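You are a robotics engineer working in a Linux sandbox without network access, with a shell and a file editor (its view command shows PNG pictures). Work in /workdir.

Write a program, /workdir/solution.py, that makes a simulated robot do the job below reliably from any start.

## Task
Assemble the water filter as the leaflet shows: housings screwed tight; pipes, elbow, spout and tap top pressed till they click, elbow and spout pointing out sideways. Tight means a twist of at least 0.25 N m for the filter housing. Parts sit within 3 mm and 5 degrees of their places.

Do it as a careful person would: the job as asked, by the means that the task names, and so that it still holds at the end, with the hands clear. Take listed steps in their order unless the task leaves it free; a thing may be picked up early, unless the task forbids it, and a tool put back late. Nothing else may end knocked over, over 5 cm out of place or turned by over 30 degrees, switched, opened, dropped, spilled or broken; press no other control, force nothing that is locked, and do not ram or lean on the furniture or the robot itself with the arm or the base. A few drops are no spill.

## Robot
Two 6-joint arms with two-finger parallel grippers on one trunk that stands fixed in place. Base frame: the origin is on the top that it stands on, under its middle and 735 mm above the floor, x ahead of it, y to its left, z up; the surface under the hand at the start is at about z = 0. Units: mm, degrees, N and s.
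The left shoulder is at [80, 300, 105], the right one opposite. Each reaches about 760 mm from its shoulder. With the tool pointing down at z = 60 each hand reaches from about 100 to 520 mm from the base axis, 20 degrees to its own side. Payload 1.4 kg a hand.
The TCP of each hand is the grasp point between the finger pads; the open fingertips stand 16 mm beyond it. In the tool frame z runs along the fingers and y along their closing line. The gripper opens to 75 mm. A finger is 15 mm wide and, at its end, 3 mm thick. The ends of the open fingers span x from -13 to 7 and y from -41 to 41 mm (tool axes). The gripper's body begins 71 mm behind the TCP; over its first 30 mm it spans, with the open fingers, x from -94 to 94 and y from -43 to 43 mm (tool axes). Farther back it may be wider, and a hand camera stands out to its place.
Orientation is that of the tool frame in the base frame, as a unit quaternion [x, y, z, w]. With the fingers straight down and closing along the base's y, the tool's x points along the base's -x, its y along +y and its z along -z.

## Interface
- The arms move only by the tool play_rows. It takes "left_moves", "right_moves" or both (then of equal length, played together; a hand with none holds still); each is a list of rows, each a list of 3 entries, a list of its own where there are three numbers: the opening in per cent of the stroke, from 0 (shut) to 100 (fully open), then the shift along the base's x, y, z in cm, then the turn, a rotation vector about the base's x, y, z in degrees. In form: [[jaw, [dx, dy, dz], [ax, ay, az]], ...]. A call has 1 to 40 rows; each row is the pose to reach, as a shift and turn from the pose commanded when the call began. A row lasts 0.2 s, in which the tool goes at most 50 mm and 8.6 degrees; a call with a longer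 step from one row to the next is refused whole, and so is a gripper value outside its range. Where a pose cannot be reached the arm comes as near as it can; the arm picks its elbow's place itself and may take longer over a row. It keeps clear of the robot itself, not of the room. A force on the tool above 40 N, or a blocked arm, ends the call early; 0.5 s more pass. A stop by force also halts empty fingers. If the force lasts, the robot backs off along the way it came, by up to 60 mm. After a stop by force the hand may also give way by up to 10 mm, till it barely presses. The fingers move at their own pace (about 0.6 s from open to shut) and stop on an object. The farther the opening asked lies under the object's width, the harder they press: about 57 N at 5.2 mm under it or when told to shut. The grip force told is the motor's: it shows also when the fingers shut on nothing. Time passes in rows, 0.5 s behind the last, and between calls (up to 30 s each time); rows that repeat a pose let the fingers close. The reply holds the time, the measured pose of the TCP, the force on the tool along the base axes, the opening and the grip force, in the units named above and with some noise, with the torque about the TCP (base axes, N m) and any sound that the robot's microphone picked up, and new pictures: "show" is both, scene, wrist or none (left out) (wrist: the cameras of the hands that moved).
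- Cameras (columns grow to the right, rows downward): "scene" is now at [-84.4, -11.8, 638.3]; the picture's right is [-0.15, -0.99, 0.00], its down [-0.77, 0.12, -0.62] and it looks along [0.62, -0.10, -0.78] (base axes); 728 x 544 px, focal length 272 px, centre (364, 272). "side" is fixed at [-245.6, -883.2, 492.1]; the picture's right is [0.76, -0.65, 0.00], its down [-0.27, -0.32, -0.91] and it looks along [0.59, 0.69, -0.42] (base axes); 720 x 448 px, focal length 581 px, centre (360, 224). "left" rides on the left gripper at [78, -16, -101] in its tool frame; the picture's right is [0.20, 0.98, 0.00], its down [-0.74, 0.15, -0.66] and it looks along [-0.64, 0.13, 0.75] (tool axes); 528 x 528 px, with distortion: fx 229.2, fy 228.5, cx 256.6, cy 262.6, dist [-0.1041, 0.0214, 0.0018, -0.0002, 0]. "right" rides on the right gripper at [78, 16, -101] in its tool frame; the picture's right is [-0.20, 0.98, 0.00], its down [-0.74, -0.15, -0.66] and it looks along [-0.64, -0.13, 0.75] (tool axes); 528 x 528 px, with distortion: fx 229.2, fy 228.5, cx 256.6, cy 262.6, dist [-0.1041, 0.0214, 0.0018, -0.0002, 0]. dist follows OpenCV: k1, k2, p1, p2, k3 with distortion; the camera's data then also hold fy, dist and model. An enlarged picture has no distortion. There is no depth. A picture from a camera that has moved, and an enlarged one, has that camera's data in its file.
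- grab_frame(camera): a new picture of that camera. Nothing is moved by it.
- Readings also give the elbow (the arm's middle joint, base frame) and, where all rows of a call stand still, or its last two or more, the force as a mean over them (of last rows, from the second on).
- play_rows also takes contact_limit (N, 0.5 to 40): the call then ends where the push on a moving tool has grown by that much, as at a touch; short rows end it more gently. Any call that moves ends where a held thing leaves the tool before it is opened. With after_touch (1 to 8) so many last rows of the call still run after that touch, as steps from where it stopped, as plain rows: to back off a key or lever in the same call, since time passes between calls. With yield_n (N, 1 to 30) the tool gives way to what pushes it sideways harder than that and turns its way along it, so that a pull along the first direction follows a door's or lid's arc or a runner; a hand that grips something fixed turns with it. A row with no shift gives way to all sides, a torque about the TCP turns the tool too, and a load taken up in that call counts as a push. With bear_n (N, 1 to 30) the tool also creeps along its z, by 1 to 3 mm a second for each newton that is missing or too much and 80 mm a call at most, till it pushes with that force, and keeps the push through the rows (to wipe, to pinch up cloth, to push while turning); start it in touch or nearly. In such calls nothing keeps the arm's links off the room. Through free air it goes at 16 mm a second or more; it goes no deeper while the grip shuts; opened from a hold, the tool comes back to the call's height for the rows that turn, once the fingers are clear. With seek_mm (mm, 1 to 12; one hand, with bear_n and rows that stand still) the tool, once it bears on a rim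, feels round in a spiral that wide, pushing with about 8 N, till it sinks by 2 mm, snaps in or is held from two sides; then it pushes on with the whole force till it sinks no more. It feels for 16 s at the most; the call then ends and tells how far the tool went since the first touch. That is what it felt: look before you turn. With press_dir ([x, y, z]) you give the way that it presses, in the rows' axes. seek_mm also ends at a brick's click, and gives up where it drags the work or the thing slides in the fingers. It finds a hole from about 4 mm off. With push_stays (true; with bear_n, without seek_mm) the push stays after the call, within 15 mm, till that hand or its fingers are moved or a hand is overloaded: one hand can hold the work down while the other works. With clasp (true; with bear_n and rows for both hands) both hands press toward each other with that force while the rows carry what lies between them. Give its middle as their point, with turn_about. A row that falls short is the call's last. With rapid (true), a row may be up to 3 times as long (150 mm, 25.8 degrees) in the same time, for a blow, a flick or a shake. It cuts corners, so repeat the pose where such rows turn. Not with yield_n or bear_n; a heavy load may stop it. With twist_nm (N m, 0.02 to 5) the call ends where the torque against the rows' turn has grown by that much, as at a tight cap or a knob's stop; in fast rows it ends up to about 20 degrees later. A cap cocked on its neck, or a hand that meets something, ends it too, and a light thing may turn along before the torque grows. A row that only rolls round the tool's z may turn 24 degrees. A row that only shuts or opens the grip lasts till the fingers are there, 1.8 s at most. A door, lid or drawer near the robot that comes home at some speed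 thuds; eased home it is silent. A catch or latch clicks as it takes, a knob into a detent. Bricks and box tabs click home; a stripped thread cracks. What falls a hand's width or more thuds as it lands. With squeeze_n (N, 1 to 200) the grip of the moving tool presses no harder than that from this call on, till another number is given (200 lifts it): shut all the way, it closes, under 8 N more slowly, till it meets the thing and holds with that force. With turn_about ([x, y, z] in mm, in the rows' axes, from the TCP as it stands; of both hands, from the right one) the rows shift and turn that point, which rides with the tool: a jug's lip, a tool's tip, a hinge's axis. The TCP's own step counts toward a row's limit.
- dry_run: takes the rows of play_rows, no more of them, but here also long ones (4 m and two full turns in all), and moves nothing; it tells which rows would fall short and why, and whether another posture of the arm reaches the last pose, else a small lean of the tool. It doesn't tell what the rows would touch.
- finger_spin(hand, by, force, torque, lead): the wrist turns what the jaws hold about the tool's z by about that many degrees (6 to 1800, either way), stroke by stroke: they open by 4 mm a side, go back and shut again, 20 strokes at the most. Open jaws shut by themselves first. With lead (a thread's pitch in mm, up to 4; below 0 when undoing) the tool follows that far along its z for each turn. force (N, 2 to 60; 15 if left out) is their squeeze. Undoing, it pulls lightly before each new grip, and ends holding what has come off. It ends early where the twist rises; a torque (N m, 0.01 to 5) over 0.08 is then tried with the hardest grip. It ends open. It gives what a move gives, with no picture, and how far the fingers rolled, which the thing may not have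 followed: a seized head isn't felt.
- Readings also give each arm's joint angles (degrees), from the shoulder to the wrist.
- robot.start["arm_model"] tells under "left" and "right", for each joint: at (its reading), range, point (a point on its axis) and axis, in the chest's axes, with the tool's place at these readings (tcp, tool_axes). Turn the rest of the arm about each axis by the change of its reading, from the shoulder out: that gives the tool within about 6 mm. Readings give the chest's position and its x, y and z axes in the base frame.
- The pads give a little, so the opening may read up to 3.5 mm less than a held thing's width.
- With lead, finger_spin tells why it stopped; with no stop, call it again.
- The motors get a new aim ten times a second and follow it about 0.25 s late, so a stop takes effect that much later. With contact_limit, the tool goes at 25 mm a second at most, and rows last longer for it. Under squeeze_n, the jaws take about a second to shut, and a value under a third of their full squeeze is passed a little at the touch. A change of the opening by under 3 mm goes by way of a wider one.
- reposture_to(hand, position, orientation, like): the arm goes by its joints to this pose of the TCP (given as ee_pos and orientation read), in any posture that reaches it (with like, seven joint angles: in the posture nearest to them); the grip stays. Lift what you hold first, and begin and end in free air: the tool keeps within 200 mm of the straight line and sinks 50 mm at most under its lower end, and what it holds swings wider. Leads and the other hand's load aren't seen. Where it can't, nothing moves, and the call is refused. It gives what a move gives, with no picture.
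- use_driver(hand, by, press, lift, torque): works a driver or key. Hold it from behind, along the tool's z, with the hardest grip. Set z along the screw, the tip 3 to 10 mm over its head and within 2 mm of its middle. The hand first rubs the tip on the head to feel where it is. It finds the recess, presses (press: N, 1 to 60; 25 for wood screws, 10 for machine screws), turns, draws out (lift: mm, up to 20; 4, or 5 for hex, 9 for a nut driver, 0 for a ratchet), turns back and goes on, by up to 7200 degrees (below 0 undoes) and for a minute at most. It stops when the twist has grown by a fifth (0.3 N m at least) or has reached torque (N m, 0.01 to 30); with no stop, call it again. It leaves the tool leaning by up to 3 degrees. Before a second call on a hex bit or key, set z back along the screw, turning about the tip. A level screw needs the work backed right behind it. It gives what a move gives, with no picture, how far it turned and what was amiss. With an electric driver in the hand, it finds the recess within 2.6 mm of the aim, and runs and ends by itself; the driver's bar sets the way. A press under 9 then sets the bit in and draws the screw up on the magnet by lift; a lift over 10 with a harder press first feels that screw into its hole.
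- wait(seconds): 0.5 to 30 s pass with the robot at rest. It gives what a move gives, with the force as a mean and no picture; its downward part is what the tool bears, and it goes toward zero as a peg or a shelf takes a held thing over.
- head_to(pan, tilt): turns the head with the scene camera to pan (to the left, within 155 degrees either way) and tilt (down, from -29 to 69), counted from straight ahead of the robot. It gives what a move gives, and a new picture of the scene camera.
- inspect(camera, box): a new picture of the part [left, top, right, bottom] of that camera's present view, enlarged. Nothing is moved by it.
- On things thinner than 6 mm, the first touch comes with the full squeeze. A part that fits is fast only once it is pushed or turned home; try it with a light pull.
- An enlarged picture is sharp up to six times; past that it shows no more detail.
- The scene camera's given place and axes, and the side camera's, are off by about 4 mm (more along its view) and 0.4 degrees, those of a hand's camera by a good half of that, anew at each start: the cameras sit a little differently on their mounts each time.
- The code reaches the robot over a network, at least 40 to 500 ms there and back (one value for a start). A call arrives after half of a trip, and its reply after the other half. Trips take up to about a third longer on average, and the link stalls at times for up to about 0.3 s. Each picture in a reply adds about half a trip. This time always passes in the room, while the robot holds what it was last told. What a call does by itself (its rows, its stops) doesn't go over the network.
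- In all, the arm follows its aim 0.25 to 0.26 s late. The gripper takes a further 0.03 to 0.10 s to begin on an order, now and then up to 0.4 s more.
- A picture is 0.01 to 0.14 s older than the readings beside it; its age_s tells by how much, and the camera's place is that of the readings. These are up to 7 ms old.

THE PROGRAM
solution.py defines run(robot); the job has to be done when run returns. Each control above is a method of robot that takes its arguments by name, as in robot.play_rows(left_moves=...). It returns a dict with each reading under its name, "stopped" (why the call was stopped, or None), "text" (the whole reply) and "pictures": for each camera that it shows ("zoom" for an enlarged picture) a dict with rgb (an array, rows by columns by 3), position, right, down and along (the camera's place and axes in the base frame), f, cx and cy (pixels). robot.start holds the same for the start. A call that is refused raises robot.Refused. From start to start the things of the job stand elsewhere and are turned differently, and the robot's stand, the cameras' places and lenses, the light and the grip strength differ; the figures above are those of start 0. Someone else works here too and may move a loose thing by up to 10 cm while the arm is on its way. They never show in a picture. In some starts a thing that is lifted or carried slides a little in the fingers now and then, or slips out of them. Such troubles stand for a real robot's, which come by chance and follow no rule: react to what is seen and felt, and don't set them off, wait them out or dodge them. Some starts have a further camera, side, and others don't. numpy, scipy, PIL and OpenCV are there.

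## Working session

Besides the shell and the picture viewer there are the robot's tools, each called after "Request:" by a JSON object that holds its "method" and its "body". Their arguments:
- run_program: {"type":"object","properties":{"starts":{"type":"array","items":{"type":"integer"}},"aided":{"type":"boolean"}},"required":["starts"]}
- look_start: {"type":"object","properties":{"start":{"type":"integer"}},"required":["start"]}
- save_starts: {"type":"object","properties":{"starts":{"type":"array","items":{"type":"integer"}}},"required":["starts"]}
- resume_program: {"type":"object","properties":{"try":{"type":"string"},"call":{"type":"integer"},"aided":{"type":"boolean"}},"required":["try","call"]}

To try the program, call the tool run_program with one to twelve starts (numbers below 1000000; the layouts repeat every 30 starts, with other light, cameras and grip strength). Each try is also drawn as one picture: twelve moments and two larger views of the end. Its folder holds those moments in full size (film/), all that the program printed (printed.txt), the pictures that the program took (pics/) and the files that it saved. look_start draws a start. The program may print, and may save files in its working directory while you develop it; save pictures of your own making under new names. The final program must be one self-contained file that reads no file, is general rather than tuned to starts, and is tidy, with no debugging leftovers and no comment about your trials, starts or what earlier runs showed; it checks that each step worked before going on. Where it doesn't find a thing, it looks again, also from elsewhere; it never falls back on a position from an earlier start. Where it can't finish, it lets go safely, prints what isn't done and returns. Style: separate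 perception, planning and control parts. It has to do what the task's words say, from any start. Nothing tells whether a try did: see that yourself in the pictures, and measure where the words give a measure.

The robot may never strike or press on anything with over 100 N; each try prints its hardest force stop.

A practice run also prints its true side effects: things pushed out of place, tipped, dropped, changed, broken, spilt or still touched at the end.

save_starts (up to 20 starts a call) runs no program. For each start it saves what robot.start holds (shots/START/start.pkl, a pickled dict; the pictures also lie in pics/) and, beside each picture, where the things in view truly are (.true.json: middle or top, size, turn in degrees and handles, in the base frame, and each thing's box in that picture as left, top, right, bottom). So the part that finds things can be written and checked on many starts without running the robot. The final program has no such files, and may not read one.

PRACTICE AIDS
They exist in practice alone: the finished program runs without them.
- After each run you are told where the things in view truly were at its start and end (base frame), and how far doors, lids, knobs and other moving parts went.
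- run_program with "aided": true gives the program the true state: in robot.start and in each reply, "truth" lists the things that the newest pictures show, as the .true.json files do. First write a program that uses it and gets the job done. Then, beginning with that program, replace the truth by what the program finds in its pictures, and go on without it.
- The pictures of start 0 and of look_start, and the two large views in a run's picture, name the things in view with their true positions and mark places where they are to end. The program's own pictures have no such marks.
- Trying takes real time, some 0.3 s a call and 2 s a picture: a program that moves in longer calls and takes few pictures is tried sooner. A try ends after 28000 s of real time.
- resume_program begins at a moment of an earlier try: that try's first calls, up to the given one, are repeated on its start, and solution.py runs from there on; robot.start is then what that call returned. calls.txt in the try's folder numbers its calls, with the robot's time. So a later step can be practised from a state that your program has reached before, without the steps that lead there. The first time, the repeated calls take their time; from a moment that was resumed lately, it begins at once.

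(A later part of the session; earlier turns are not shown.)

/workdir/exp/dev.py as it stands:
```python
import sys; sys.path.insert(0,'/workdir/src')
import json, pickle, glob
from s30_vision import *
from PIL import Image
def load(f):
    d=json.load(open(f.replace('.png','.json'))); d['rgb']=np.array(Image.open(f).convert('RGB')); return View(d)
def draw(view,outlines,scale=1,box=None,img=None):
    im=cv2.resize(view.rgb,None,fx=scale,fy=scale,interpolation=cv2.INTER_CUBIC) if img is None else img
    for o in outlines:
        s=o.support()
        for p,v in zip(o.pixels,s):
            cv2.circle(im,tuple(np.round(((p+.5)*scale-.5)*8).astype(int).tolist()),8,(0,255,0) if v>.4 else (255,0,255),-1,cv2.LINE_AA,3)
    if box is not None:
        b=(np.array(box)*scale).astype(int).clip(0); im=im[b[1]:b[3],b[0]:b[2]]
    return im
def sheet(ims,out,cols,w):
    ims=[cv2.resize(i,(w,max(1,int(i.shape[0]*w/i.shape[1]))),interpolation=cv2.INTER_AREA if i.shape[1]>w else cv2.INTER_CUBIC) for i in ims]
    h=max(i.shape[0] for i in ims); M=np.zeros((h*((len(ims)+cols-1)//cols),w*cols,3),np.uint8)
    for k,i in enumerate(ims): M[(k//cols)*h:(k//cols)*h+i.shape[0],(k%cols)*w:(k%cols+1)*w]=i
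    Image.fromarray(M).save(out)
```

```bash
cd /workdir && cat src/s40_finding.py
```

```text
from s30_vision import *  #DEV

# ======================================================================================
# PERCEPTION, HIGH LEVEL: the model of the table, and finding things in pictures.
# ======================================================================================

FAINT = 0.68
# How far a sighting is in doubt: clear, faint and not yet looked at from close by, or faint even from there.
CLEAR, UNCHECKED, UNCLEAR = range(3)


class Part:
    """One part: loose, held, or in a place on the base. T is its pose in the robot's frame.
    finished: nothing is left to do to it. wound: by how much it has been screwed on. misses: failed tries to take it."""

    def __init__(self, kind, T, doubt=CLEAR):
        self.kind, self.T, self.doubt, self.place, self.held = kind, T, doubt, None, False
        self.finished, self.wound, self.misses = False, 0.0, 0

    @property
    def middle(self):
        return apply(self.T, self.kind.shape.middle)

    def solid(self):
        return self.kind.body.moved(self.T)

    def screen(self):
        return self.kind.shape.opaque.moved(self.T)


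class World:
    """What is known of the things on the table. holders: the pose of the board as a hand last saw its holders.
    refuted: (kind, point) of sightings that a close look did not bear out. shunned: tool poses that gave trouble."""

    def __init__(self, board):
        self.board, self.holders, self.base, self.parts = board, board, None, []
        self.refuted, self.shunned = [], []
        self.fixed = [TABLE_BLOCK] + KEEP_OUT + [solid.moved(board) for solid in BOARD_SOLIDS]
        self.floors = [TABLE_BLOCK, self.fixed[1 + len(ROBOT_SOLIDS)]]
        self.fittings = ROBOT_SOLIDS + [solid.moved(board) for solid in BOARD_SOLIDS[1:-2]]

    def set_base(self, T):
        self.base = T
        for part in self.parts:
            if part.place is not None:
                part.T = T @ part.place

    def standing(self, without=()):
        return [part for part in self.parts if not part.held and part not in without]

    def loose(self, kind=None, doubt=UNCLEAR):
        return [part for part in self.standing() if part.place is None and kind in (None, part.kind) and part.doubt <= doubt]

    def refute(self, part):
        self.parts.remove(part)
        self.refuted.append((part.kind, part.middle))

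    def touching(self, part):
        """The loose parts that lie against a part."""
        skin = apply(part.T, part.kind.hull)
        return [near for near in self.loose() if near is not part and near.solid().distance(skin).min() < 5.0]

    def base_solids(self):
        return [] if self.base is None else [BASE_BLOCK.moved(self.base), BASE.rods.moved(self.base)]

    def obstacles(self, without=()):
        return Obstacles(self.fixed + self.base_solids() + [part.solid() for part in self.standing(without)])

    def screens(self, without=(), base=True):
        """The solids that can hide something."""
        solids = [part.screen() for part in self.standing(without)]
        return solids + self.fittings[-4:] + (self.base_solids() if base else [])

    def familiar(self, without=()):
        """The solids whose edges are accounted for."""
        return (self.fittings + [BOARD_RIM.moved(self.board), BASE_RIM.moved(self.base), BASE.rods.moved(self.base)]
                + [part.solid() for part in self.standing(without) if part.doubt == CLEAR])

    def floor(self, points):
        """The height of the table or of the board under points."""
        low, high = BOARD_BLOCK.bounds()
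        local = points[..., :2] - self.board[:2, 3]
        return BOARD_TOP * ((local > low[:2]) & (local < high[:2])).all(-1)

    def over_base(self, points):
        return (np.abs(apply(inverse(self.base), points)[..., :2]) < BASE_BLOCK.bounds()[1][:2]).all(-1)

    def fixture(self, on_base):
        return self.base if on_base else self.holders

    def sockets(self, kind):
        return ([self.base @ socket for socket in BASE_SOCKETS.get(kind, [])]
                + [self.holders @ socket for socket in BOARD_SOCKETS.get(kind, [])])

    def socket_under(self, part):
        """The pose of a loose part that stands in a socket, turned as it is; None if it does not."""
        for socket in self.sockets(part.kind):
            local = inverse(socket) @ part.T
            if norm(local[:3, 3] * (1.0, 1.0, 0.5)) < 7.0 and local[2, 2] > 0.9:
                return socket @ turn(2, math.atan2(local[1, 0] - local[0, 1], local[0, 0] + local[1, 1]))

    def intruders(self, kind, place):
        """The loose parts in the room that a part needs on its way down into a place."""
        column = np.concatenate([apply(lifted(place, rise * EZ), kind.hull) for rise in (0.0, kind.hover / 2, kind.hover)])
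        return [part for part in self.loose() if part.solid().distance(column).min() < 1.0]

    def settled(self, part):
        """The pose in which a part comes to rest when it is let go in a socket or just over the table."""
        socketed, T = self.socket_under(part), part.kind.levelled(part.T)
        if socketed is not None:
            return socketed
        return lifted(T, (self.floor(part.middle) - apply(T, part.kind.corners)[:, 2].min()) * EZ)

    def on_table(self, points):
        local = points[..., :2] - self.board[:2, 3]
        return (points[..., 0] > 20.0) & (local[..., 0] < 370.0) & (np.abs(local[..., 1]) < TABLE_HALF_WIDTH)


def from_above(view, height, low, high, step):
    """The colours of a level plane as a map (rows along x), and where on it each cell lies."""
    x, y = np.meshgrid(np.arange(low[0], high[0], step), np.arange(low[1], high[1], step), indexing="ij")
    cells = np.stack([x, y, np.full_like(x, height)], -1)
    return sample(view.colours(), view.project(cells)), cells


def rough_board(view):
    """The board is the tan rectangle on the grey table."""
    colours, cells = from_above(view, BOARD_TOP, (60, -1000), (700, 1000), 4.0)
    tan = np.log((colours[..., 0] + 5) / (colours[..., 2] + 5))
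    tan = np.where(np.abs(tan) > 0.55, 0.0, tan).astype(np.float32)
    low, high = BOARD_BLOCK.bounds()
    rim, depth, width = 10, 70, round((high[1] - low[1]) / 4)
    pattern = np.full((rim + depth, width + 2 * rim), -1.0, np.float32)
    pattern[rim:, rim:-rim] = 0.0
    pattern[rim:, rim:-rim] = -pattern.sum() / (depth * width)
    match = cv2.filter2D(tan, -1, pattern, anchor=(0, 0))[:-rim - depth, :-width - 2 * rim]
    row, column = np.unravel_index(match.argmax(), match.shape)
    return pose(position=cells[row + rim, column + rim] - (low[0] + 2, low[1] + 2, 0))


def white_balance(view, board):
    """The leaflet's paper tells the colour of the light."""
    across, up = np.meshgrid(np.linspace(-430, -30, 40), np.linspace(0.05, 0.6, 12))
    paper = np.stack([177 + 153 * up, across, 264 * up], -1).reshape(1, -1, 3)
    colours = sample(view.colours(), view.project(apply(board, paper[0]))[None])[0]
    white = np.median(colours[colours.sum(1) >= np.median(colours.sum(1))], 0)
    return np.clip(white / white[1], 0.85, 1.15)


def measure_board(views, rough):
    """Fits the board, which is level and square to the robot. Returns its pose and the correction of the camera."""
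    seen, _ = fit_pose(rough, lambda T: [Outline(v, BOARD, T) for v in views], rough, information(12.0, 0.6),
                       widths=(14.0, 9.0, 6.0, 3.0, 1.5, 1.0))
    eye = pose(position=views[0].eye)
    board = eye @ pose(seen[:3, :3].T) @ inverse(eye) @ seen
    board[2, 3] = BOARD_TOP
    return board, board @ inverse(seen)


def quality(outlines, slack=1.5):
    """The share of outlines that lies on edges, and the evidence (mm of edge) that this gives."""
    found, length = sum(outline.tally(slack) for outline in outlines) + np.array([0.0, 1e-6])
    return found / length, found - 0.3 * length


def base_guesses(view, world):
    """Likely poses of the base, a white slab with dark necks, in a view of the whole table."""
    step, size = 4.0, 101
    top = world.board[:3, 3] + (0, 0, BASE_HEIGHT)
    colours, cells = from_above(view, top[2], top[:2] - (400, 700), top[:2] + (370, 700), step)
    white = np.log(colours.min(-1) + 10) + np.log(0.6 + 0.4 * tint_likeness(colours, NEUTRAL))
    flat = cells.reshape(-1, 3)
    unseen = view.covered(world.fittings[:6]).astype(np.float32)
    unseen = (sample(unseen, view.project(cells)) > 0) | ~world.on_table(flat).reshape(white.shape)
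    white = np.where(unseen, np.median(white[~unseen]), white).astype(np.float32)
    grid = np.stack(np.meshgrid(*[(np.arange(size) - size // 2) * step] * 2, indexing="ij"), -1)
    guesses = []
    for yaw in np.arange(0, 360, 5) * DEG:
        local = grid @ turn(2, yaw)[:2, :2]
        border = (np.abs(local) - (165, 70)).max(-1)
        necks = np.min([norm(local - xy) for xy in NECKS], 0) < 22
        light, dark = (border < -3) & ~necks, (border > 8) & (border < 28)
        pattern = light / light.sum() - 0.6 * dark / dark.sum() - 0.4 * necks / necks.sum()
        match = cv2.filter2D(white, -1, pattern.astype(np.float32), borderType=cv2.BORDER_REPLICATE)
        guesses.append((match.max(), pose(position=flat[match.argmax()]) @ turn(2, yaw)))
    guesses.sort(key=lambda guess: -guess[0])
    chosen = []
    for _, T in guesses:
        if all(norm(difference(T, C) * (1, 1, 1, 150, 150, 150)) > 35 for C in chosen):
            chosen.append(T)
    return chosen[:4] + [chosen[0] @ turn(2, math.pi)]


def fit_base(views, world, T, firmness, widths):
    screens = world.screens(base=False)
    outlines_at = lambda T: [Outline(view, BASE, T, screens) for view in views]
    T, gained = fit_pose(T, outlines_at, T, firmness, widths)
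    return T, gained, quality(outlines_at(T))


def find_base(wide, views, world):
    """The pose of the base, or None."""
    firmness, halves = information((15.0, 15.0, 2.0), (1.2, 1.2, 5.0)), [view.halved() for view in views]
    fits = [fit_base(halves, world, T, firmness, (8.0, 5.0, 3.0, 1.5)) for T in base_guesses(wide, world)]
    T, _, (share, _) = fit_base(views, world, max(fits, key=lambda fit: fit[2][1])[0], firmness, (3.0, 1.5, 1.0))
    return T if share > 0.4 else None


@functools.lru_cache(maxsize=None)
def attitudes(kind):
    """The ways in which a loose part may be turned about its middle, closely enough for a search:
    the number of the rest or lean, the rotation, and the height of the middle."""
    shape, chosen = search_shape(kind), []
    count = 4 * int(np.clip(round(shape.reach / 6), 3, 15))
    for group, rest in enumerate(kind.rests[:1] if kind is SPOUT else kind.rests + kind.leans):
        for T in turn(2, np.arange(count) * 2 * math.pi / count) @ rest @ pose(position=-shape.middle):
            if all(kind.apart(T, C)[1] > 1.2 * math.pi / count for g, C, _ in chosen if g == group):
                chosen.append((group, T, -apply(T, shape.skin)[:, 2].min()))
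    return chosen


def search_shape(kind):
    return SPOUT_STEM if kind is SPOUT else kind.shape


def search_maps(view, kind, known):
    """The view's edges as far as they could be those of the part."""
    maps = view.edge_maps(2)
    if kind.colour in VIVID:
        width = 2 * round((9.0 if kind is PIPE else 1.0) / view.table_scale()) + 5
        likeness = np.where(known, 0.0, view.tint(kind.colour)).astype(np.float32)
        maps = (maps * (0.2 + 0.8 * cv2.dilate(likeness, np.ones((width, width), np.uint8)))).astype(np.uint8)
    return np.where(known, np.uint8(70), maps)


def standing_at(view, world, attitude, pixel):
    """The pose of a part that has its middle at a pixel and stands on the base, the board or the table."""
    _, T, height = attitude
    high = view.on_plane(pixel, height + world.base[2, 3])[0]
    if world.over_base(high):
        return lifted(T, high)
    return lifted(T, view.on_plane(pixel, height + world.floor(view.on_plane(pixel, height + BOARD_TOP)[0]))[0])


def likely_spots(view, kind, world, known, region, count):
    """Where the part's outline fits the view's edges best: scores and points. known and region are masks."""
    shape, maps = search_shape(kind), search_maps(view, kind, known)
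    width, span = (max(3, round(min(shape.reach, most) / view.table_scale())) for most in (32.0, 52.0))
    density = lambda mask, half=width: cv2.blur((mask & ~known).astype(np.float32), (2 * half + 1,) * 2)
    if kind.colour in VIVID:
        region = region & (density(view.tint(kind.colour) > 0.5, span) > 0.03)
    else:
        region = region & (density(maps.max(0) > 110) > 0.1) & (density(view.tint(kind.colour) > 0.5) > 0.2)
    stride = 2 if shape.reach < 40 else 3
    pixels = np.argwhere(region[::stride, ::stride])[:, ::-1] * stride
    cells = (pixels // 122) @ (1, 100)
    scores, choices, ways = np.zeros(len(pixels)), np.zeros(len(pixels), int), attitudes(kind)
    for name in np.unique(cells):
        members = np.nonzero(cells == name)[0]
        centre = pixels[members].mean(0).round()
        for k, way in enumerate(ways):
            outline = Outline(view, shape, standing_at(view, world, way, centre), None, max(3.5, shape.reach / 10))
            found = outline.search(pixels[members] - centre, maps)
            choices[members[found > scores[members]]] = k
            scores[members] = np.maximum(scores[members], found)
    spots = []
    while len(spots) < count and len(scores) and scores.max() > 0.3:
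        k = scores.argmax()
        spots.append((scores[k], apply(standing_at(view, world, ways[choices[k]], pixels[k]), shape.middle)))
        scores[norm(pixels - pixels[k]) < 0.5 * width + 2] = 0.0
    return spots


def come_to_rest(kind, T, eye, ground):
    """The part moved along the line of sight to the lowest place where it is clear of the ground."""
    skin = apply(T, kind.shape.skin)
    skin = skin[np.argsort(skin[:, 2])[:300]] if kind is not SPOUT else skin[::3]
    ray = eye - skin.mean(0)
    ray = ray / max(ray[2], 0.2 * norm(ray))
    rises = -skin[:, 2].min() / ray[2] + np.arange(0.0, 62.0, 2.0)
    for lot in (rises[:12], rises[12:]):
        gaps = ground.gaps(skin + lot[:, None, None] * ray, far=2.0).min(1)
        if gaps.max() > -1.2:
            k = np.argmax(gaps > -1.2)
            return lifted(T, ray * (lot[k] - gaps[k]))
    return lifted(T, ray * (rises[0] + BOARD_TOP))


def best_views(views, point, reach, count):
    """The views that have a point farthest inside them."""
    room = [min(view.project(point).min(), (view.size - view.project(point)).min()) * view.pixel_size(point)
            - 200.0 * view.hidden(point[None])[0] for view in views]
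    return [views[k] for k in np.argsort(room)[::-1][:count] if room[k] > -0.5 * reach - 200.0]


class Resting:
    """Fits a kind of part, as it rests among the things of the world, to a view. A fit is its pose, the share of
    its outline seen, and the evidence. without: known parts that may be this very part."""

    def __init__(self, view, kind, world, without=()):
        self.view, self.kind = view, kind
        self.ground, self.screens = world.obstacles(without), world.screens(without)
        self.familiar = view.covered(world.familiar(without), int(np.clip(2.0 / view.table_scale(), 2, 8)))

    def novelty(self, outline):
        """The share of the edges under an outline that no known thing accounts for."""
        found = outline.support() * outline.lengths()
        x, y = np.round(outline.pixels).astype(int).T
        return found[~self.familiar[y, x]].sum() / (found.sum() + 1e-6)

    def shows_colour(self, T):
        """Whether the part's own colour, if it has a vivid one, shows where it is thought to lie."""
        region = self.view.covered([self.kind.body.moved(T)], 4) & ~self.familiar
        return self.kind.colour in VIVID and (self.view.tint(self.kind.colour)[region] > 0.5).sum() > 0.08 * region.sum() + 30

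    def fit(self, T, tilt, widths=((3.0, 2.0), (1.5, 1.0)), shape=None):
        """The fit from a rough pose, which may be tilted by about so many degrees."""
        view, kind, shape = self.view, self.kind, shape or self.kind.shape
        centred = pose(position=shape.middle)
        outlines_at = lambda M: [Outline(view, shape, M @ inverse(centred), self.screens)]
        expected = T
        for stage in widths:
            M = come_to_rest(kind, T, view.eye, self.ground) @ centred
            firmness = information((8.0, 8.0, 1.5), 1.0, frame_along(view.eye - M[:3, 3]))
            firmness[3:, 3:] = information(1.0, (tilt, tilt, 15.0))[3:, 3:]
            T = fit_pose(M, outlines_at, pose(expected[:3, :3], M[:3, 3]), firmness, stage)[0] @ inverse(centred)
        outline, = outlines_at(T @ centred)
        share, evidence = quality([outline])
        sunk = self.ground.gaps(apply(T, kind.hull)).min()
        trust = (np.interp(outline.share, (0.0, 0.3, 0.55), (0.0, 0.75, 1.0)) * ramp(sunk, -8.0, -4.0)
                 * np.interp(self.novelty(outline), (0.25, 0.6), (0.6, 1.0)))
        return T, share * trust, min(evidence, evidence * trust)

    def levelled(self, fit):
        """A fit in which the part lies flat, unless the one given is clearly better."""
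        flat = self.kind.levelled(fit[0])
        if self.kind.apart(flat, fit[0])[1] > 22 * DEG:
            return fit
        T, share, evidence = self.fit(flat, 0.3)
        return (T, max(share, fit[1]), max(evidence, fit[2])) if share > 0.9 * fit[1] else fit

    def socketed(self, socket, turns=np.arange(0, 360, 12)):
        """The fit of a part that stands in a socket, with a little play, and is turned by about one of some angles."""
        view, shape, maps = self.view, self.kind.shape, self.view.edge_maps(3)
        outlines_at = lambda T: [Outline(view, shape, T, self.screens)]
        shifts = np.array(list(itertools.product(range(-6, 7, 2), repeat=2)))
        starts = sorted(socket @ turn(2, turns * DEG), key=lambda T: -outlines_at(T)[0].search(shifts, maps).max())
        poses = [fit_pose(T, outlines_at, T, information(1.0, (2.0, 2.0, 20.0)), (6.0, 4.0, 2.5, 1.5, 1.0))[0] for T in starts[:4]]
        return max(((T, *quality(outlines_at(T))) for T in poses), key=lambda fit: fit[2])

    def with_hook(self, T):
        """With the spout's stem found, tries its hook all the way round."""
        maps, tried = self.view.edge_maps(3), []
        shifts = np.array(list(itertools.product(range(-6, 7, 2), repeat=2)))
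        for roll in np.arange(0, 360, 12) * DEG:
            rolled = T @ turn(2, roll)
            for pitch in {0.0, math.asin(np.clip(-rolled[2, 0] * 0.42 - rolled[2, 2], 0.0, 1.0))}:
                C = nudged(rolled, np.r_[0, 0, 0, pitch * unit(np.cross(rolled[:3, 2], EZ))])
                tried.append((Outline(self.view, SPOUT.shape, C, self.screens).search(shifts, maps).max(), C))
        tried.sort(key=lambda entry: -entry[0])
        return max((self.fit(C, 8.0, ((6.0, 3.0), (2.0, 1.2))) for _, C in tried[:4]), key=lambda fit: fit[2])


def coarsened(view, scale):
    """The view halved until a pixel on the table is about so many millimetres wide."""
    while view.table_scale() < scale:
        view = view.halved()
    return view


class Finder:
    """Looks for parts in a set of views, and on top of the base only if told to."""

    def __init__(self, views, world, on_base=False):
        self.views, self.world, self.on_base = views, world, bool(on_base)
        self.small = [coarsened(view, 0.9) for view in views]

    def spots(self, kind, count, known, near):
        found = []
        for view in self.small:
            grid = np.stack(np.meshgrid(*(np.arange(0, n, 4) for n in view.size)), -1)
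            region = self.world.on_table(view.on_plane(grid, 25.0))
            if near is not None:
                region &= norm(np.cross(view.rays(grid), near[0] - view.eye)) < near[1]
            region = np.kron(region.reshape(grid.shape[:2]), np.ones((4, 4), bool))[:view.size[1], :view.size[0]]
            if region.any():
                found += likely_spots(view, kind, self.world, view.covered(known + view.screens, 1), region, count)
        chosen = []
        for _, point in sorted(found, key=lambda spot: -spot[0]):
            if all(norm(np.cross(unit(point - self.views[0].eye), point - c)) > 9.0 for c in chosen):
                chosen.append(point)
        return chosen[:count]

    def identify(self, resting, point, known):
        """The best fit of a part round a point."""
        view, kind, shape = resting.view, resting.kind, search_shape(resting.kind)
        maps = view.made(("search", kind.name), lambda: search_maps(view, kind, view.covered(known, 0)))
        span = np.arange(-5, 6) * max(1, round(1.3 / view.pixel_size(point)))
        shifts, centre, best = np.array(list(itertools.product(span, span))), view.project(point), {}
        for way in attitudes(kind):
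            outline = Outline(view, shape, standing_at(view, self.world, way, centre), None, max(4.0, shape.reach / 7))
            found = outline.search(shifts, maps)
            best.setdefault(way[0], []).append((found.max(), centre + shifts[found.argmax()], way))
        ranked = [sorted(group, key=lambda entry: -entry[0]) for group in best.values()]
        tried = sorted((entry for group in ranked for entry in group[:2]), key=lambda entry: -entry[0])
        fits = []
        for score, pixel, way in tried[:4] + [entry for entry in tried[4:] if entry[2][0] == 0][:1]:
            if score >= 0.7 * tried[0][0]:
                T, stable = standing_at(view, self.world, way, pixel), way[0] < len(kind.rests)
                T, share, evidence = resting.fit(T, 4.0 if stable else 12.0, shape=shape)
                fits.append((T, share, evidence - (0.0 if stable else 4.0 + 0.08 * abs(evidence))))
        fit = max(fits, key=lambda fit: fit[2])
        if kind is SPOUT and fit[1] > 0.22:
            fit = resting.with_hook(fit[0])
        return resting.levelled(fit) if fit[1] > 0.25 else fit

    def candidates(self, kind, count, near=None, without=()):
        """Fits of a part, best first. near: (point, radius) narrows the search."""
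        world = self.world
        known = world.fittings + world.base_solids()[self.on_base:] + [part.screen() for part in world.standing(without)]
        rims = [BOARD_RIM.moved(world.board), BASE_RIM.moved(world.base)] * (kind.colour not in VIVID)
        resting = functools.lru_cache(maxsize=None)(lambda view: Resting(view, kind, world, without))
        fits = [self.identify(resting(view), point, known) for point in self.spots(kind, count, known + rims, near)
                for view in best_views(self.views, point, search_shape(kind).reach, 1)]
        fits += [resting(view).socketed(socket) for socket in world.sockets(kind)
                 if near is None or norm(apply(socket, kind.shape.middle) - near[0]) < near[1] + kind.shape.reach
                 for view in best_views(self.views, apply(socket, kind.shape.middle), 0.0, 1)]
        for view in self.views:
            view.release("search")
        return sorted((fit for fit in fits if fit[1] > FAINT * kind.sure), key=lambda fit: -fit[2])

    def add(self, kind, wanted, doubt, near):
        """Enters up to so many further parts of a kind into the world. Clear ones oust those in doubt."""
        world = self.world
        weaker = [part for part in world.loose() if part.doubt > doubt == CLEAR]
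        for T, share, _ in self.candidates(kind, 3 + 3 * wanted, near, weaker):
            part = Part(kind, T, CLEAR if share > kind.sure else UNCHECKED)
            refuted = sum(k is kind and norm(point - part.middle) < max(15.0, 0.6 * kind.shape.reach) for k, point in world.refuted)
            ousted = [known for known in world.standing() if coincide(part, known)]
            if wanted and part.doubt <= doubt and refuted <= (part.doubt == CLEAR) and all(known in weaker for known in ousted):
                part.share = share  #DEV
                world.parts = [known for known in world.parts if known not in ousted] + [part]
                wanted -= 1
        if not wanted and doubt == CLEAR:
            world.parts = [part for part in world.parts if part.kind is not kind or part not in weaker]

    def add_missing(self, near=None):
        """Clear sightings go first, so that a poor match of one kind cannot take the place of another."""
        for doubt in (CLEAR, UNCHECKED):
            for kind, wanted in missing_parts(self.world, doubt).items():
                self.add(kind, wanted, doubt, near)


def coincide(part, known):
    """Whether a part would take up the room of another."""
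    if part.kind is known.kind and norm(part.middle - known.middle) < 0.7 * min(part.kind.shape.reach, 40.0):
        return True
    return (known.solid().distance(apply(part.T, part.kind.hull)) < -0.5).mean() > 0.12


def missing_parts(world, doubt=UNCLEAR):
    """How many parts of each kind are not accounted for with at most some doubt, the most telling kinds first."""
    counts = {kind: sum(k is kind for k, _ in STEPS) - sum(part.kind is kind and part.doubt <= doubt for part in world.parts)
              for kind in (HOUSING, RESIN, RING, ELBOW, PIPE, TAP, SEDIMENT, CARBON, SPOUT, TRIM, GUIDE)}
    return {kind: count for kind, count in counts.items() if count > 0}
```

```bash
cd /workdir && grep -n -E "search|survey|examined trim|TROUBLE" runs/016_start17/log.txt | cut -c1-330 | head -24; sed -n 1,40p exp/dim3.py | cut -c1-220
```

```text
2:survey (hous[395,175,74]0.55 hous[537,62,73]0.51 oran[184,62,50]0.86 seal[270,-424,22]0.90 seal[270,-509,22]0.88 seal[270,-594,22]0.82 elbo[375,-462,18]0.66 link[417,-684,17]0.71 link[180,-256,17]0.64 tap[436,-262,22]0.68 whit[198,245,50]0.84 blac[409,69,62]0.91 spou[295,-253,25]0.54 top[509,133,23]0.80 top[169,145,11]0.74 top
13:   examined trim ring (0.00 0.00) moved [0.00 0.00 0.00] 0.00
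14:  search [544.0 -121.5 24.0] missing (trim ring) #17 [call 34 t 97 cpu 33 mem 327]
15:  search [147.0 -716.5 12.0] missing (trim ring) #18 [call 36 t 106 cpu 34 mem 327]
20:   examined trim ring (0.00 0.00) moved [0.00 0.00 0.00] 0.00
21:  search [368.7 -343.3 24.0] missing (trim ring) #21 [call 43 t 122 cpu 37 mem 327]
28:   examined trim ring (0.00 0.79 0.80) moved [19.6 -12.8 20.9] 43.25
29:  search [345.4 30.3 26.7] missing () #25 [call 52 t 149 cpu 39 mem 327]
39: TROUBLE the fingers met something on their way [call 60 t 189 cpu 43 mem 327]
41:survey (hous[395,175,74]0.55 hous[537,62,73]0.51 oran[184,62,50]0.86 seal[270,-424,22]0.90 seal[270,-509,22]0.88 seal[270,-594,22]0.82 elbo[375,-462,18]0.66 link[415,-683,13]0.71 link[180,-256,17]0.64 tap[436,-262,22]0.68 whit[198,245,50]0.84 blac[409,69,62]0.91 spou[295,-253,25]0.54 top[509,133,23]0.80 top[169,145,11]0.74 to
66: TROUBLE the link pipe does not come to stand over its place [call 100 t 255 cpu 48 mem 327]
68:survey (hous[395,175,74]0.55 hous[537,62,73]0.51 oran[184,62,50]0.86 seal[270,-424,22]0.90 seal[270,-509,22]0.88 seal[270,-594,22]0.82 elbo[375,-462,18]0.66 link[415,-683,13]0.71 tap[436,-262,22]0.68 whit[198,245,50]0.84 blac[409,69,62]0.91 spou[295,-253,25]0.54 top[509,133,23]0.80 top[169,145,11]0.74 top[379,264,12]0.56 hous
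150:   examined trim ring (0.00 0.00) moved [0.00 0.00 0.00] 0.00
151: TROUBLE the trim ring is not where it was [call 193 t 430 cpu 74 mem 327]
153:survey (hous[395,175,74]0.55 hous[537,62,73]0.51 oran[184,62,50]0.86 seal[270,-424,22]0.90 seal[270,-509,22]0.88 seal[270,-594,22]0.82 link[415,-683,13]0.71 tap[436,-262,22]0.68 whit[198,245,50]0.84 blac[409,69,62]0.91 spou[295,-253,25]0.54 top[509,133,23]0.80 top[169,145,11]0.74 top[379,264,12]0.56 hous[539,212,73]0.49 trim
160:   examined trim ring (0.89 0.00 0.91) moved [14.2 0.68 8.55] 0.83
166:   examined trim ring (0.00 0.00) moved [0.00 0.00 0.00] 0.00
167: TROUBLE the trim ring is not where it was [call 216 t 468 cpu 83 mem 327]
169:survey (hous[395,175,74]0.55 hous[537,62,73]0.51 oran[184,62,50]0.86 seal[270,-424,22]0.90 seal[270,-509,22]0.88 seal[270,-594,22]0.82 link[415,-683,13]0.71 tap[436,-262,22]0.68 whit[198,245,50]0.84 blac[409,69,62]0.91 spou[295,-253,25]0.54 top[509,133,23]0.80 top[169,145,11]0.74 top[379,264,12]0.56 hous[539,212,73]0.49 trim
174:   examined trim ring (0.00 0.00) moved [0.00 0.00 0.00] 0.00
176:survey (hous[395,175,74]0.55 hous[537,62,73]0.51 oran[184,62,50]0.86 seal[270,-424,22]0.90 seal[270,-509,22]0.88 seal[270,-594,22]0.82 link[415,-683,13]0.71 tap[436,-262,22]0.68 whit[198,245,50]0.84 blac[409,69,62]0.91 spou[295,-253,25]0.54 top[509,133,23]0.80 top[169,145,11]0.74 top[379,264,12]0.56 hous[539,212,73]0.49 trim
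183:   examined trim ring (0.00 0.69 0.00) moved [-14.2 -0.89 0.48] 7.49
184:  search [544.0 -121.5 24.0] missing () #111 [call 253 t 525 cpu 98 mem 327]
190:   examined trim ring (0.00 0.00) moved [0.00 0.00 0.00] 0.00
import sys; sys.path.insert(0,'/workdir/src')
from dev import *
from s25_catalogue import *
from scipy.optimize import minimize
def make(p):
    r,top,bot,oz,orr,ol,rp,rt,h,c=p
    return Shape([rod(0,0.7,rp-.7,GREEN,rp,rims=(1,0)),rod(0.7,bot,rp,GREEN,rims=(1,0)),rod(bot,top-h,r,GREEN),rod(top-h,top,r,GREEN,rt,rims=(0,1)),
        rod((5,0,oz),(ol-c,0,oz),orr,GREEN,rims=(0,1)),rod((ol-c,0,oz),(ol,0,oz),orr,GREEN,orr-c,rims=(0,1))])
P=np.array([7.5,38,14,29,5.5,26.5,4,6,2,.8])
def init(v,depth=None):
    m=(v.tint(GREEN)>.5).astype(np.uint8); n,l,st,ce=cv2.connectedComponentsWithStats(m); k=1+st[1:,4].argmax(); m=(l==k)
    sh=make(P); ray=v.rays(ce[k])[0]; out=[]; s=max(1,int(np.sqrt(m.sum())/22))
    ms=cv2.resize(m.astype(np.float32),None,fx=1/s,fy=1/s,interpolation=cv2.INTER_AREA)>.5
    def mask(T):
        a=np.zeros(ms.shape,np.uint8)
        for hull in sh.rods.hulls(): cv2.fillConvexPoly(a,cv2.convexHull(((v.project(apply(T,hull))+.5)/s*8-4).round().astype(np.int32)),1,8,3)
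        return a>0
    for R in Rotation.random(1500,random_state=1).as_matrix():
        d=v.f[0]*np.sqrt(520/m.sum()); T=pose(R,v.eye+ray*d-R@sh.middle)
        for _ in range(2):
            a=mask(T); ys,xs=np.nonzero(a)
            if len(xs)==0: break
            c=(np.array([xs.mean(),ys.mean()])+.5)*s-.5; mid=apply(T,sh.middle); dd=norm(mid-v.eye)
            T=lifted(T,(v.rays(ce[k])[0]-v.rays(c)[0])*dd+unit(mid-v.eye)*dd*(np.sqrt(a.sum()/ms.sum())*.96-1))
        a=mask(T); out.append(((a&ms).sum()/(a|ms).sum(),T))
    out.sort(key=lambda e:-e[0]); fits=[]
    for _,T in out[:14]:
        T=fit(v,sh,T,(16,10,6,4,2.5,1.5)); fits.append((score(v,sh,T),T))
    return max(fits,key=lambda e:e[0])[1]
def fit(v,sh,T,w,depth=None):
    C=pose(position=sh.middle); E=T@C; I=information(30,30)
    if depth: E=pose(E[:3,:3],v.eye+unit(E[:3,3]-v.eye)*depth); I=information((30,30,.05),30,frame_along(unit(E[:3,3]-v.eye)))
    return fit_pose(E,lambda M:[Outline(v,sh,M@inverse(C))],E,I,w)[0]@inverse(C)
def score(v,sh,T):
    o=Outline(v,sh,T); return (o.support(max(1.2,.17/o.size))*o.lengths()).sum()/o.lengths().sum()
r='/workdir/runs/016_start'
data=[[r+'10/pics/551_zoom.png',(306,252,69)],[r+'17/pics/530_zoom.png',(409,-72,68)],[r+'10/pics/313_zoom.png',None],[r+'2/pics/291_zoom.png',None]]
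import re
for s,tags in ((14,(41,44,62)),(6,(52,)),(10,(45,48)),(15,(68,)),(1,(106,107)),(2,(44,45))):
    ims=sorted(glob.glob(f'{r}{s}/pics/*_zoom.png'))
```

```bash
cd /workdir && cat exp/t2.py; echo ------; cat exp/t4.py | head -120; cat exp/ed.py
```

```text
import ctypes, fcntl, random, traceback
ctypes.CDLL('libc.so.6').mallopt(-3, 1 << 20)
_survey = Eyes.survey
def _locked(self, *a, **k):
    files = [open(f'/tmp/survey{i}.lock', 'w') for i in range(4)]
    for f in files:
        try: fcntl.flock(f, fcntl.LOCK_EX | fcntl.LOCK_NB); break
        except OSError: pass
    else: fcntl.flock(random.choice(files), fcntl.LOCK_EX)
    try: return _survey(self, *a, **k)
    finally: [f.close() for f in files]
Eyes.survey = _locked
def things(tap):
    t = tap.truth
    if t is None: return []
    if isinstance(t, dict): t = t.get('things', None) or sum([v['things'] if isinstance(v, dict) else v for v in t.values() if isinstance(v, (dict, list))], [])
    return [e for e in t if isinstance(e, dict) and 'centre' in e]
def verdict(job, tap):
    seen = {}
    for x in (-130, 0, 135):
        job.eyes.scene_zoom(apply(job.world.base, np.array(list(itertools.product((x - 45, x + 45), (-70, 60), (0, 110))))))
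        seen.update({(e['name'], tuple(e['centre'])): e for e in things(tap)})
    base = [e for e in seen.values() if e['name'] == 'filter base']
    if not base: return log('no truth', str(tap.truth)[:300])
    B = pose(position=base[0]['centre']) @ turn(2, base[0]['yaw'] * DEG)
    log('TRUTH base', base[0]['centre'], base[0]['yaw'], base[0]['tilt'], '|', ' | '.join(f"{e['name'].split()[-1][:5]} {apply(inverse(B), np.array(e['centre'])).round().astype(int).tolist()} y{wrap((e['yaw'] - base[0]['yaw']) * DEG) / DEG:.0f} t{e['tilt']}" for e in sorted(seen.values(), key=lambda e: e['name']) if e is not base[0]))
def run(robot):
    tap = Tap(robot); job = Job(tap); job.begin(52.0)
    steps(job, tap, ORDER)
def steps(job, tap, order):
    failed, t0 = [], tap.time
    for k in order:
        kind, place = STEPS[k]
        log("STEP", k, kind.name, now()); checkpoint(job, globals())
        tap.deadline = min(tap.time + (520 if kind in (HOUSING, ELBOW, SPOUT) or k == 0 else 300), t0 + 2500)
        try: done = job.fit(kind, place)
        except TimeoutError: done = False
        except Exception: done = False; log(traceback.format_exc())
        if not done:
            failed.append(k); log("FAILED", k); tap.deadline = tap.time + 90
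            try: job.leave()
            except Exception: log(traceback.format_exc()); break
            if len(failed) > 2 or tap.time > t0 + 2500: break
    tap.deadline = 1e9
    job.leave(); verdict(job, tap)
    log("END", now()); print('failed', failed, 'last', k)
ORDER=range(18)
------
import ctypes, fcntl, random, traceback
ctypes.CDLL('libc.so.6').mallopt(-3, 1 << 20)
_survey = Eyes.survey
def _locked(self, *a, **k):
    files = [open(f'/tmp/survey{i}.lock', 'w') for i in range(4)]
    for f in files:
        try: fcntl.flock(f, fcntl.LOCK_EX | fcntl.LOCK_NB); break
        except OSError: pass
    else: fcntl.flock(random.choice(files), fcntl.LOCK_EX)
    try: return _survey(self, *a, **k)
    finally: [f.close() for f in files]
Eyes.survey = _locked
def things(tap):
    t = tap.truth
    if t is None: return []
    if isinstance(t, dict): t = t.get('things', None) or sum([v['things'] if isinstance(v, dict) else v for v in t.values() if isinstance(v, (dict, list))], [])
    return [e for e in t if isinstance(e, dict) and 'centre' in e]
def verdict(job, tap):
    seen = {}
    for x in (-130, 0, 135):
        job.eyes.scene_zoom(apply(job.world.base, np.array(list(itertools.product((x - 45, x + 45), (-70, 60), (0, 110))))))
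        seen.update({(e['name'], tuple(e['centre'])): e for e in things(tap)})
    base = [e for e in seen.values() if e['name'] == 'filter base']
    if not base: return log('no truth', str(tap.truth)[:300])
    B = pose(position=base[0]['centre']) @ turn(2, base[0]['yaw'] * DEG)
    log('TRUTH base', base[0]['centre'], base[0]['yaw'], base[0]['tilt'], '|', ' | '.join(f"{e['name'].split()[-1][:5]} {apply(inverse(B), np.array(e['centre'])).round().astype(int).tolist()} y{wrap((e['yaw'] - base[0]['yaw']) * DEG) / DEG:.0f} t{e['tilt']}" for e in sorted(seen.values(), key=lambda e: e['name']) if e is not base[0]))
def steps(job, tap, order):
    failed, t0 = [], tap.time
    for k in order:
        kind, place = STEPS[k]
        log("STEP", k, kind.name, now()); checkpoint(job, globals())
        tap.deadline = min(tap.time + (260 if kind in (HOUSING, ELBOW, SPOUT) or k == 0 else 170), t0 + 2500)
        try: done = job.fit(kind, place)
        except TimeoutError: done = False
        except Exception: done = False; log(traceback.format_exc())
        if not done:
            failed.append(k); log("FAILED", k); tap.deadline = tap.time + 90
            try: job.leave()
            except Exception: log(traceback.format_exc()); break
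            if len(failed) > 2 or tap.time > t0 + 2500: break
    tap.deadline = 1e9
    job.leave()
    log("END", now()); print('failed', failed, 'last', k)

import pickle
def ticket():
    with open('/tmp/ticket','a+') as f:
        fcntl.flock(f, fcntl.LOCK_EX); f.write('x'); f.flush(); f.seek(0); return len(f.read()) - 1
def probe(job, tap, n, count):
    rng = np.random.default_rng(n); W = World(shift(450, 0, 12)); W.set_base(shift(650, 0, 48.7)); out = []
    class A:
        def __init__(s, h): s.hand, s.q = h, PARKED
        def kinematics(s): return Kinematics(s.hand, np.eye(4), np.zeros(6))
    arms = {h: A(h) for h in HANDS}
    while len(out) < count:
        kind = [TRIM, GUIDE, SEDIMENT, TAP][rng.integers(4)]; side = rng.choice([-1, 1])
        T = shift(rng.uniform(125, 180), side * rng.uniform(225, 385), 0.0); p = Part(kind, T); W.parts = [p]
        R = Router(W, arms, p, None, slack=1.0)
        for h, o in R.first.items():
            if not len(o.ids): continue
            some = rng.permutation(len(o.ids))[:500]; tools = o.tool(some); g = o.grasps.subset(o.ids[some]); a = o.around
            pts = apply(tools, hand_points(h, opening_for(g.width))); rad = HAND[:, 3] + HAND[:, 5]
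            ok = a.floors.gaps(pts + BRUSH[:, None] * EZ, rad).min(1) > -1
            score = np.where(ok, np.minimum(a.hand_gaps(tools, opening_for(g.width)), a.arm_gaps(o.q[some].astype(float)) - 5), -99)
            for k in np.argsort(-score)[:12][::4]:
                if not -32 < score[k] < 6: continue
                arm = job.arms[h]; q = solve_joints(h, tools[k])[0]; up = q.copy(); up[1] -= 0.35; up[2] -= 0.25 * (q[2] > 2)
                qs = np.r_[np.linspace(PARKED, up, 9)[1:], np.linspace(up, q, 5)[1:]]
                jaw = float(opening_for(g.width[k])) / 0.75
                moves = [[jaw, (d[:3] / 10).tolist(), (d[3:] / DEG).tolist()] for d in (difference(M, forward(h, PARKED)) for M in forward(h, qs))]
                try: r = tap._r.dry_run(**{h + '_moves': moves})
                except tap.Refused as e: r = {'text': 'REFUSED ' + str(e)}
                out.append((h, q, jaw, kind.name, T[:3, 3], score[k], r['text'][:700]))
    pickle.dump(out, open('probe.pkl', 'wb'))
def told(job, tap, part, label):
    job.eyes.scene_zoom(part.middle + np.array(list(itertools.product((-12, 12), repeat=3))))
    th = things(tap); base = [e for e in th if e['name'] == 'filter base']
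    log('TOLD', label, [(e['name'][-9:], e['centre'], e['yaw'], e['tilt']) for e in th if e['name'] == 'filter base' or e['name'].split()[-1] in part.kind.name], 'believed', math.atan2(job.world.base[1, 0], job.world.base[0, 0]) / DEG)
def via_holder(job, kind):
    orig, hands = Router.add_stops, job.hands
    def only(self):
        for socket in self.world.sockets(self.kind):
            if not self.world.over_base(socket[:3, 3]) and set(self.world.intruders(self.kind, socket)) <= {self.part}:
                for yaw in [0.0] if kind is PIPE else np.arange(12) * 30 * DEG:
                    options = {hand: self.seat_options(hand, socket @ turn(2, yaw)) for hand in HANDS}
                    self.stops.append([options, options])
    Router.add_stops = only
    try:
        route = job.cheapest([(p, None) for p in job.world.loose(kind)], 0.0); log('VIA', kind.name, route is not None, now())
        if route:
            part, _, leg = route; hands.pick(part, hands.approach(part, leg, None)); leg = job.onward(None)
            if leg.seated:
                hands.seat(leg); hands.let_go(); told(job, job.robot, part, 'holder')
                job.hidden = [p for p in job.world.loose(kind) if p is not part]
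                for p in job.hidden: p.misses = 1
    finally: Router.add_stops = orig
    return True
def run(robot):
    n = ticket(); tap = Tap(robot); job = Job(tap); job.begin(52.0); hands = job.hands
    for arm in job.arms.values(): hands.park(arm)
    try: probe(job, tap, n, 130)
    except Exception: log(traceback.format_exc())
    offset = [8, 15, 30, -12, -8, 20, -25, 45][n % 8] * DEG; log('OFFSET', offset / DEG)
    for k in (14, 16): STEPS[k] = (STEPS[k][0], STEPS[k][1] @ turn(2, offset))
    seat = hands.seat
    def seat_and_twist(leg):
        seat(leg)
        if leg.final and hands.held.kind in (ELBOW, SPOUT):
            arm, part = hands.holder, hands.held; arm.relax(); frame = job.world.base @ hands.place; part.T = hands.held_pose()
            told(job, tap, part, 'clicked'); start = arm.tool
            try: arm.follow(frame @ turn(2, np.linspace(0, -offset, 8)[1:]) @ inverse(frame) @ arm.tool)
            except Trouble as e: log('twist trouble', e)
            log('TWISTED', difference(arm.tool, start)[3:] / DEG, arm.width, arm.heard); arm.relax(); told(job, tap, part, 'twisted')
    Hands.seat_plain = Hands.seat; hands.__dict__['seat'] = seat_and_twist
    global checkpoint
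    checkpoint = lambda *a: None
    for kind, order in ((PIPE, [12]), (ELBOW, [14, 15, 16])):
        tap.deadline = tap.time + 120
        try:
            if not job.attempt(via_holder, job, kind): job.attempt(job.recover)
def sub(f,a,b,n=1):
    f='/workdir/src/'+f if not f.startswith('/') else f
    s=open(f).read(); assert s.count(a)>=1,(f,a); open(f,'w').write(s.replace(a,b) if n==0 else s.replace(a,b,n))
def cut(f,a,b,new):
    f='/workdir/src/'+f if not f.startswith('/') else f
    s=open(f).read(); i=s.index(a); j=s.index(b,i) if b else len(s); open(f,'w').write(s[:i]+new+s[j:])
```

```bash
cd /workdir && grep -n -E "^ *survey" runs/016_start17/log.txt | grep -o -E "^[0-9]+|trim[^ ]*" | tr '\n' ' '; echo; sed -n '22,29p;146,160p' runs/016_start17/log.txt | cut -c1-200; cat exp/surv2.py | head -30 | cut -c1-200; ls shots | tr '\n' ' '
```

```text
2 trim[174,-52,20]0.43) 41 trim[672,61,26]0.53) 68 trim[672,61,26]0.53) 153 trim[224,-51,32]0.43) 169 trim[415,107,31]0.35) 176 trim[385,-40,33]0.38) 193 trim[259,-49,33]0.36) 200 trim 236 trim 
   look prior 0.22 -13.17 ()
   not there False #22
   look prior 0.22 -15.01 ((0.41 13.16))
   sight 0.33 chi 5 [1.73 -0.45 -9.86] [0.41 2.16 0.27] #23
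   look prior 0.09 -46.27 ((0.42 13.33))
   sight 0.40 chi 1 [0.34 -1.19 3.79] [-0.14 0.01 -0.15] #24
   examined trim ring (0.00 0.79 0.80) moved [19.6 -12.8 20.9] 43.25
  search [345.4 30.3 26.7] missing () #25 [call 52 t 149 cpu 39 mem 327]
   look prior 0.15 -4.36 ()
   not there False #75
   look prior 0.09 -25.26 ()
   not there False #76
   examined trim ring (0.00 0.00) moved [0.00 0.00 0.00] 0.00
 TROUBLE the trim ring is not where it was [call 193 t 430 cpu 74 mem 327]
   tiles #77
survey (hous[395,175,74]0.55 hous[537,62,73]0.51 oran[184,62,50]0.86 seal[270,-424,22]0.90 seal[270,-509,22]0.88 seal[270,-594,22]0.82 link[415,-683,13]0.71 tap[436,-262,22]0.68 whit[198,245,50]0.84 b
   look prior 0.15 -7.00 ((0.46 20.96) (0.45 19.01))
   sight 0.28 chi 0 [0.63 -0.02 -0.80] [0.15 0.05 -0.13] #85
   look prior 0.18 -8.28 ()
   not there False #86
   look prior 0.47 28.64 ((0.49 23.98) (0.39 9.36))
   sight 0.22 chi 1 [-0.09 1.44 -0.84] [4.65 0.31 -1.07] #87
   examined trim ring (0.89 0.00 0.91) moved [14.2 0.68 8.55] 0.83
from surv import *
NAMES={'seal ring':'red seal ring','top guide':'grey top guide','housing':'filter housing','link pipe':'blue link pipe','trim ring':'chrome trim ring'}
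def picture(views,W,out):
    ims=[draw(v,[Outline(v,p.kind.shape,p.T,W.screens([p]),6) for p in W.parts]) for v in views]
    sheet([ims[i] for i in (1,3,5,7,0,2,4,6)],out,4,500)
if __name__=='__main__':
  for s in map(int,sys.argv[1:]):
    wide,views,W,rough,corr=prepare(s); W.set_base(find_base(wide,views,W)); F=Finder(views,W); tr=truth(s); line=[]; t00=time.time()
    want=missing_parts(W); F.add_missing()
    for kind,n in want.items():
        got=W.loose(kind); cand=[t for t in tr if t['name']==NAMES.get(kind.name,kind.name)]
        o=[]
        for p in got:
            if cand:
                t=min(cand,key=lambda t:norm(p.middle-t['centre'])); tl=angle_between(p.T[:3,2],EZ)/DEG
                dt=min(abs(tl-t['tilt']),abs(180-tl-t['tilt'])) if kind is not PIPE and len(kind.twins)>1 else abs(tl-t['tilt'])
                o.append(f"{p.share:.2f}/{norm(p.middle-t['centre']):.0f}"+(f"/t{dt:.0f}" if dt>8 else ''))
            else: o.append(f"{p.share:.2f}")
        line.append(f"{kind.name.split()[0][:5]}[{' '.join(o+['MISS']*(n-len(got)))}]")
    print(s,' '.join(line),f'{time.time()-t00:.0f}s',flush=True)
    picture(views,W,f'v/s{s}.png'); pickle.dump((W.board,W.base,[(p.kind.name,p.T) for p in W.parts]),open(f'exp/world{s}.pkl','wb'))
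0 1 10 11 12 13 14 15 16 17 18 19 2 3 4 5 6 7 8 9 
```

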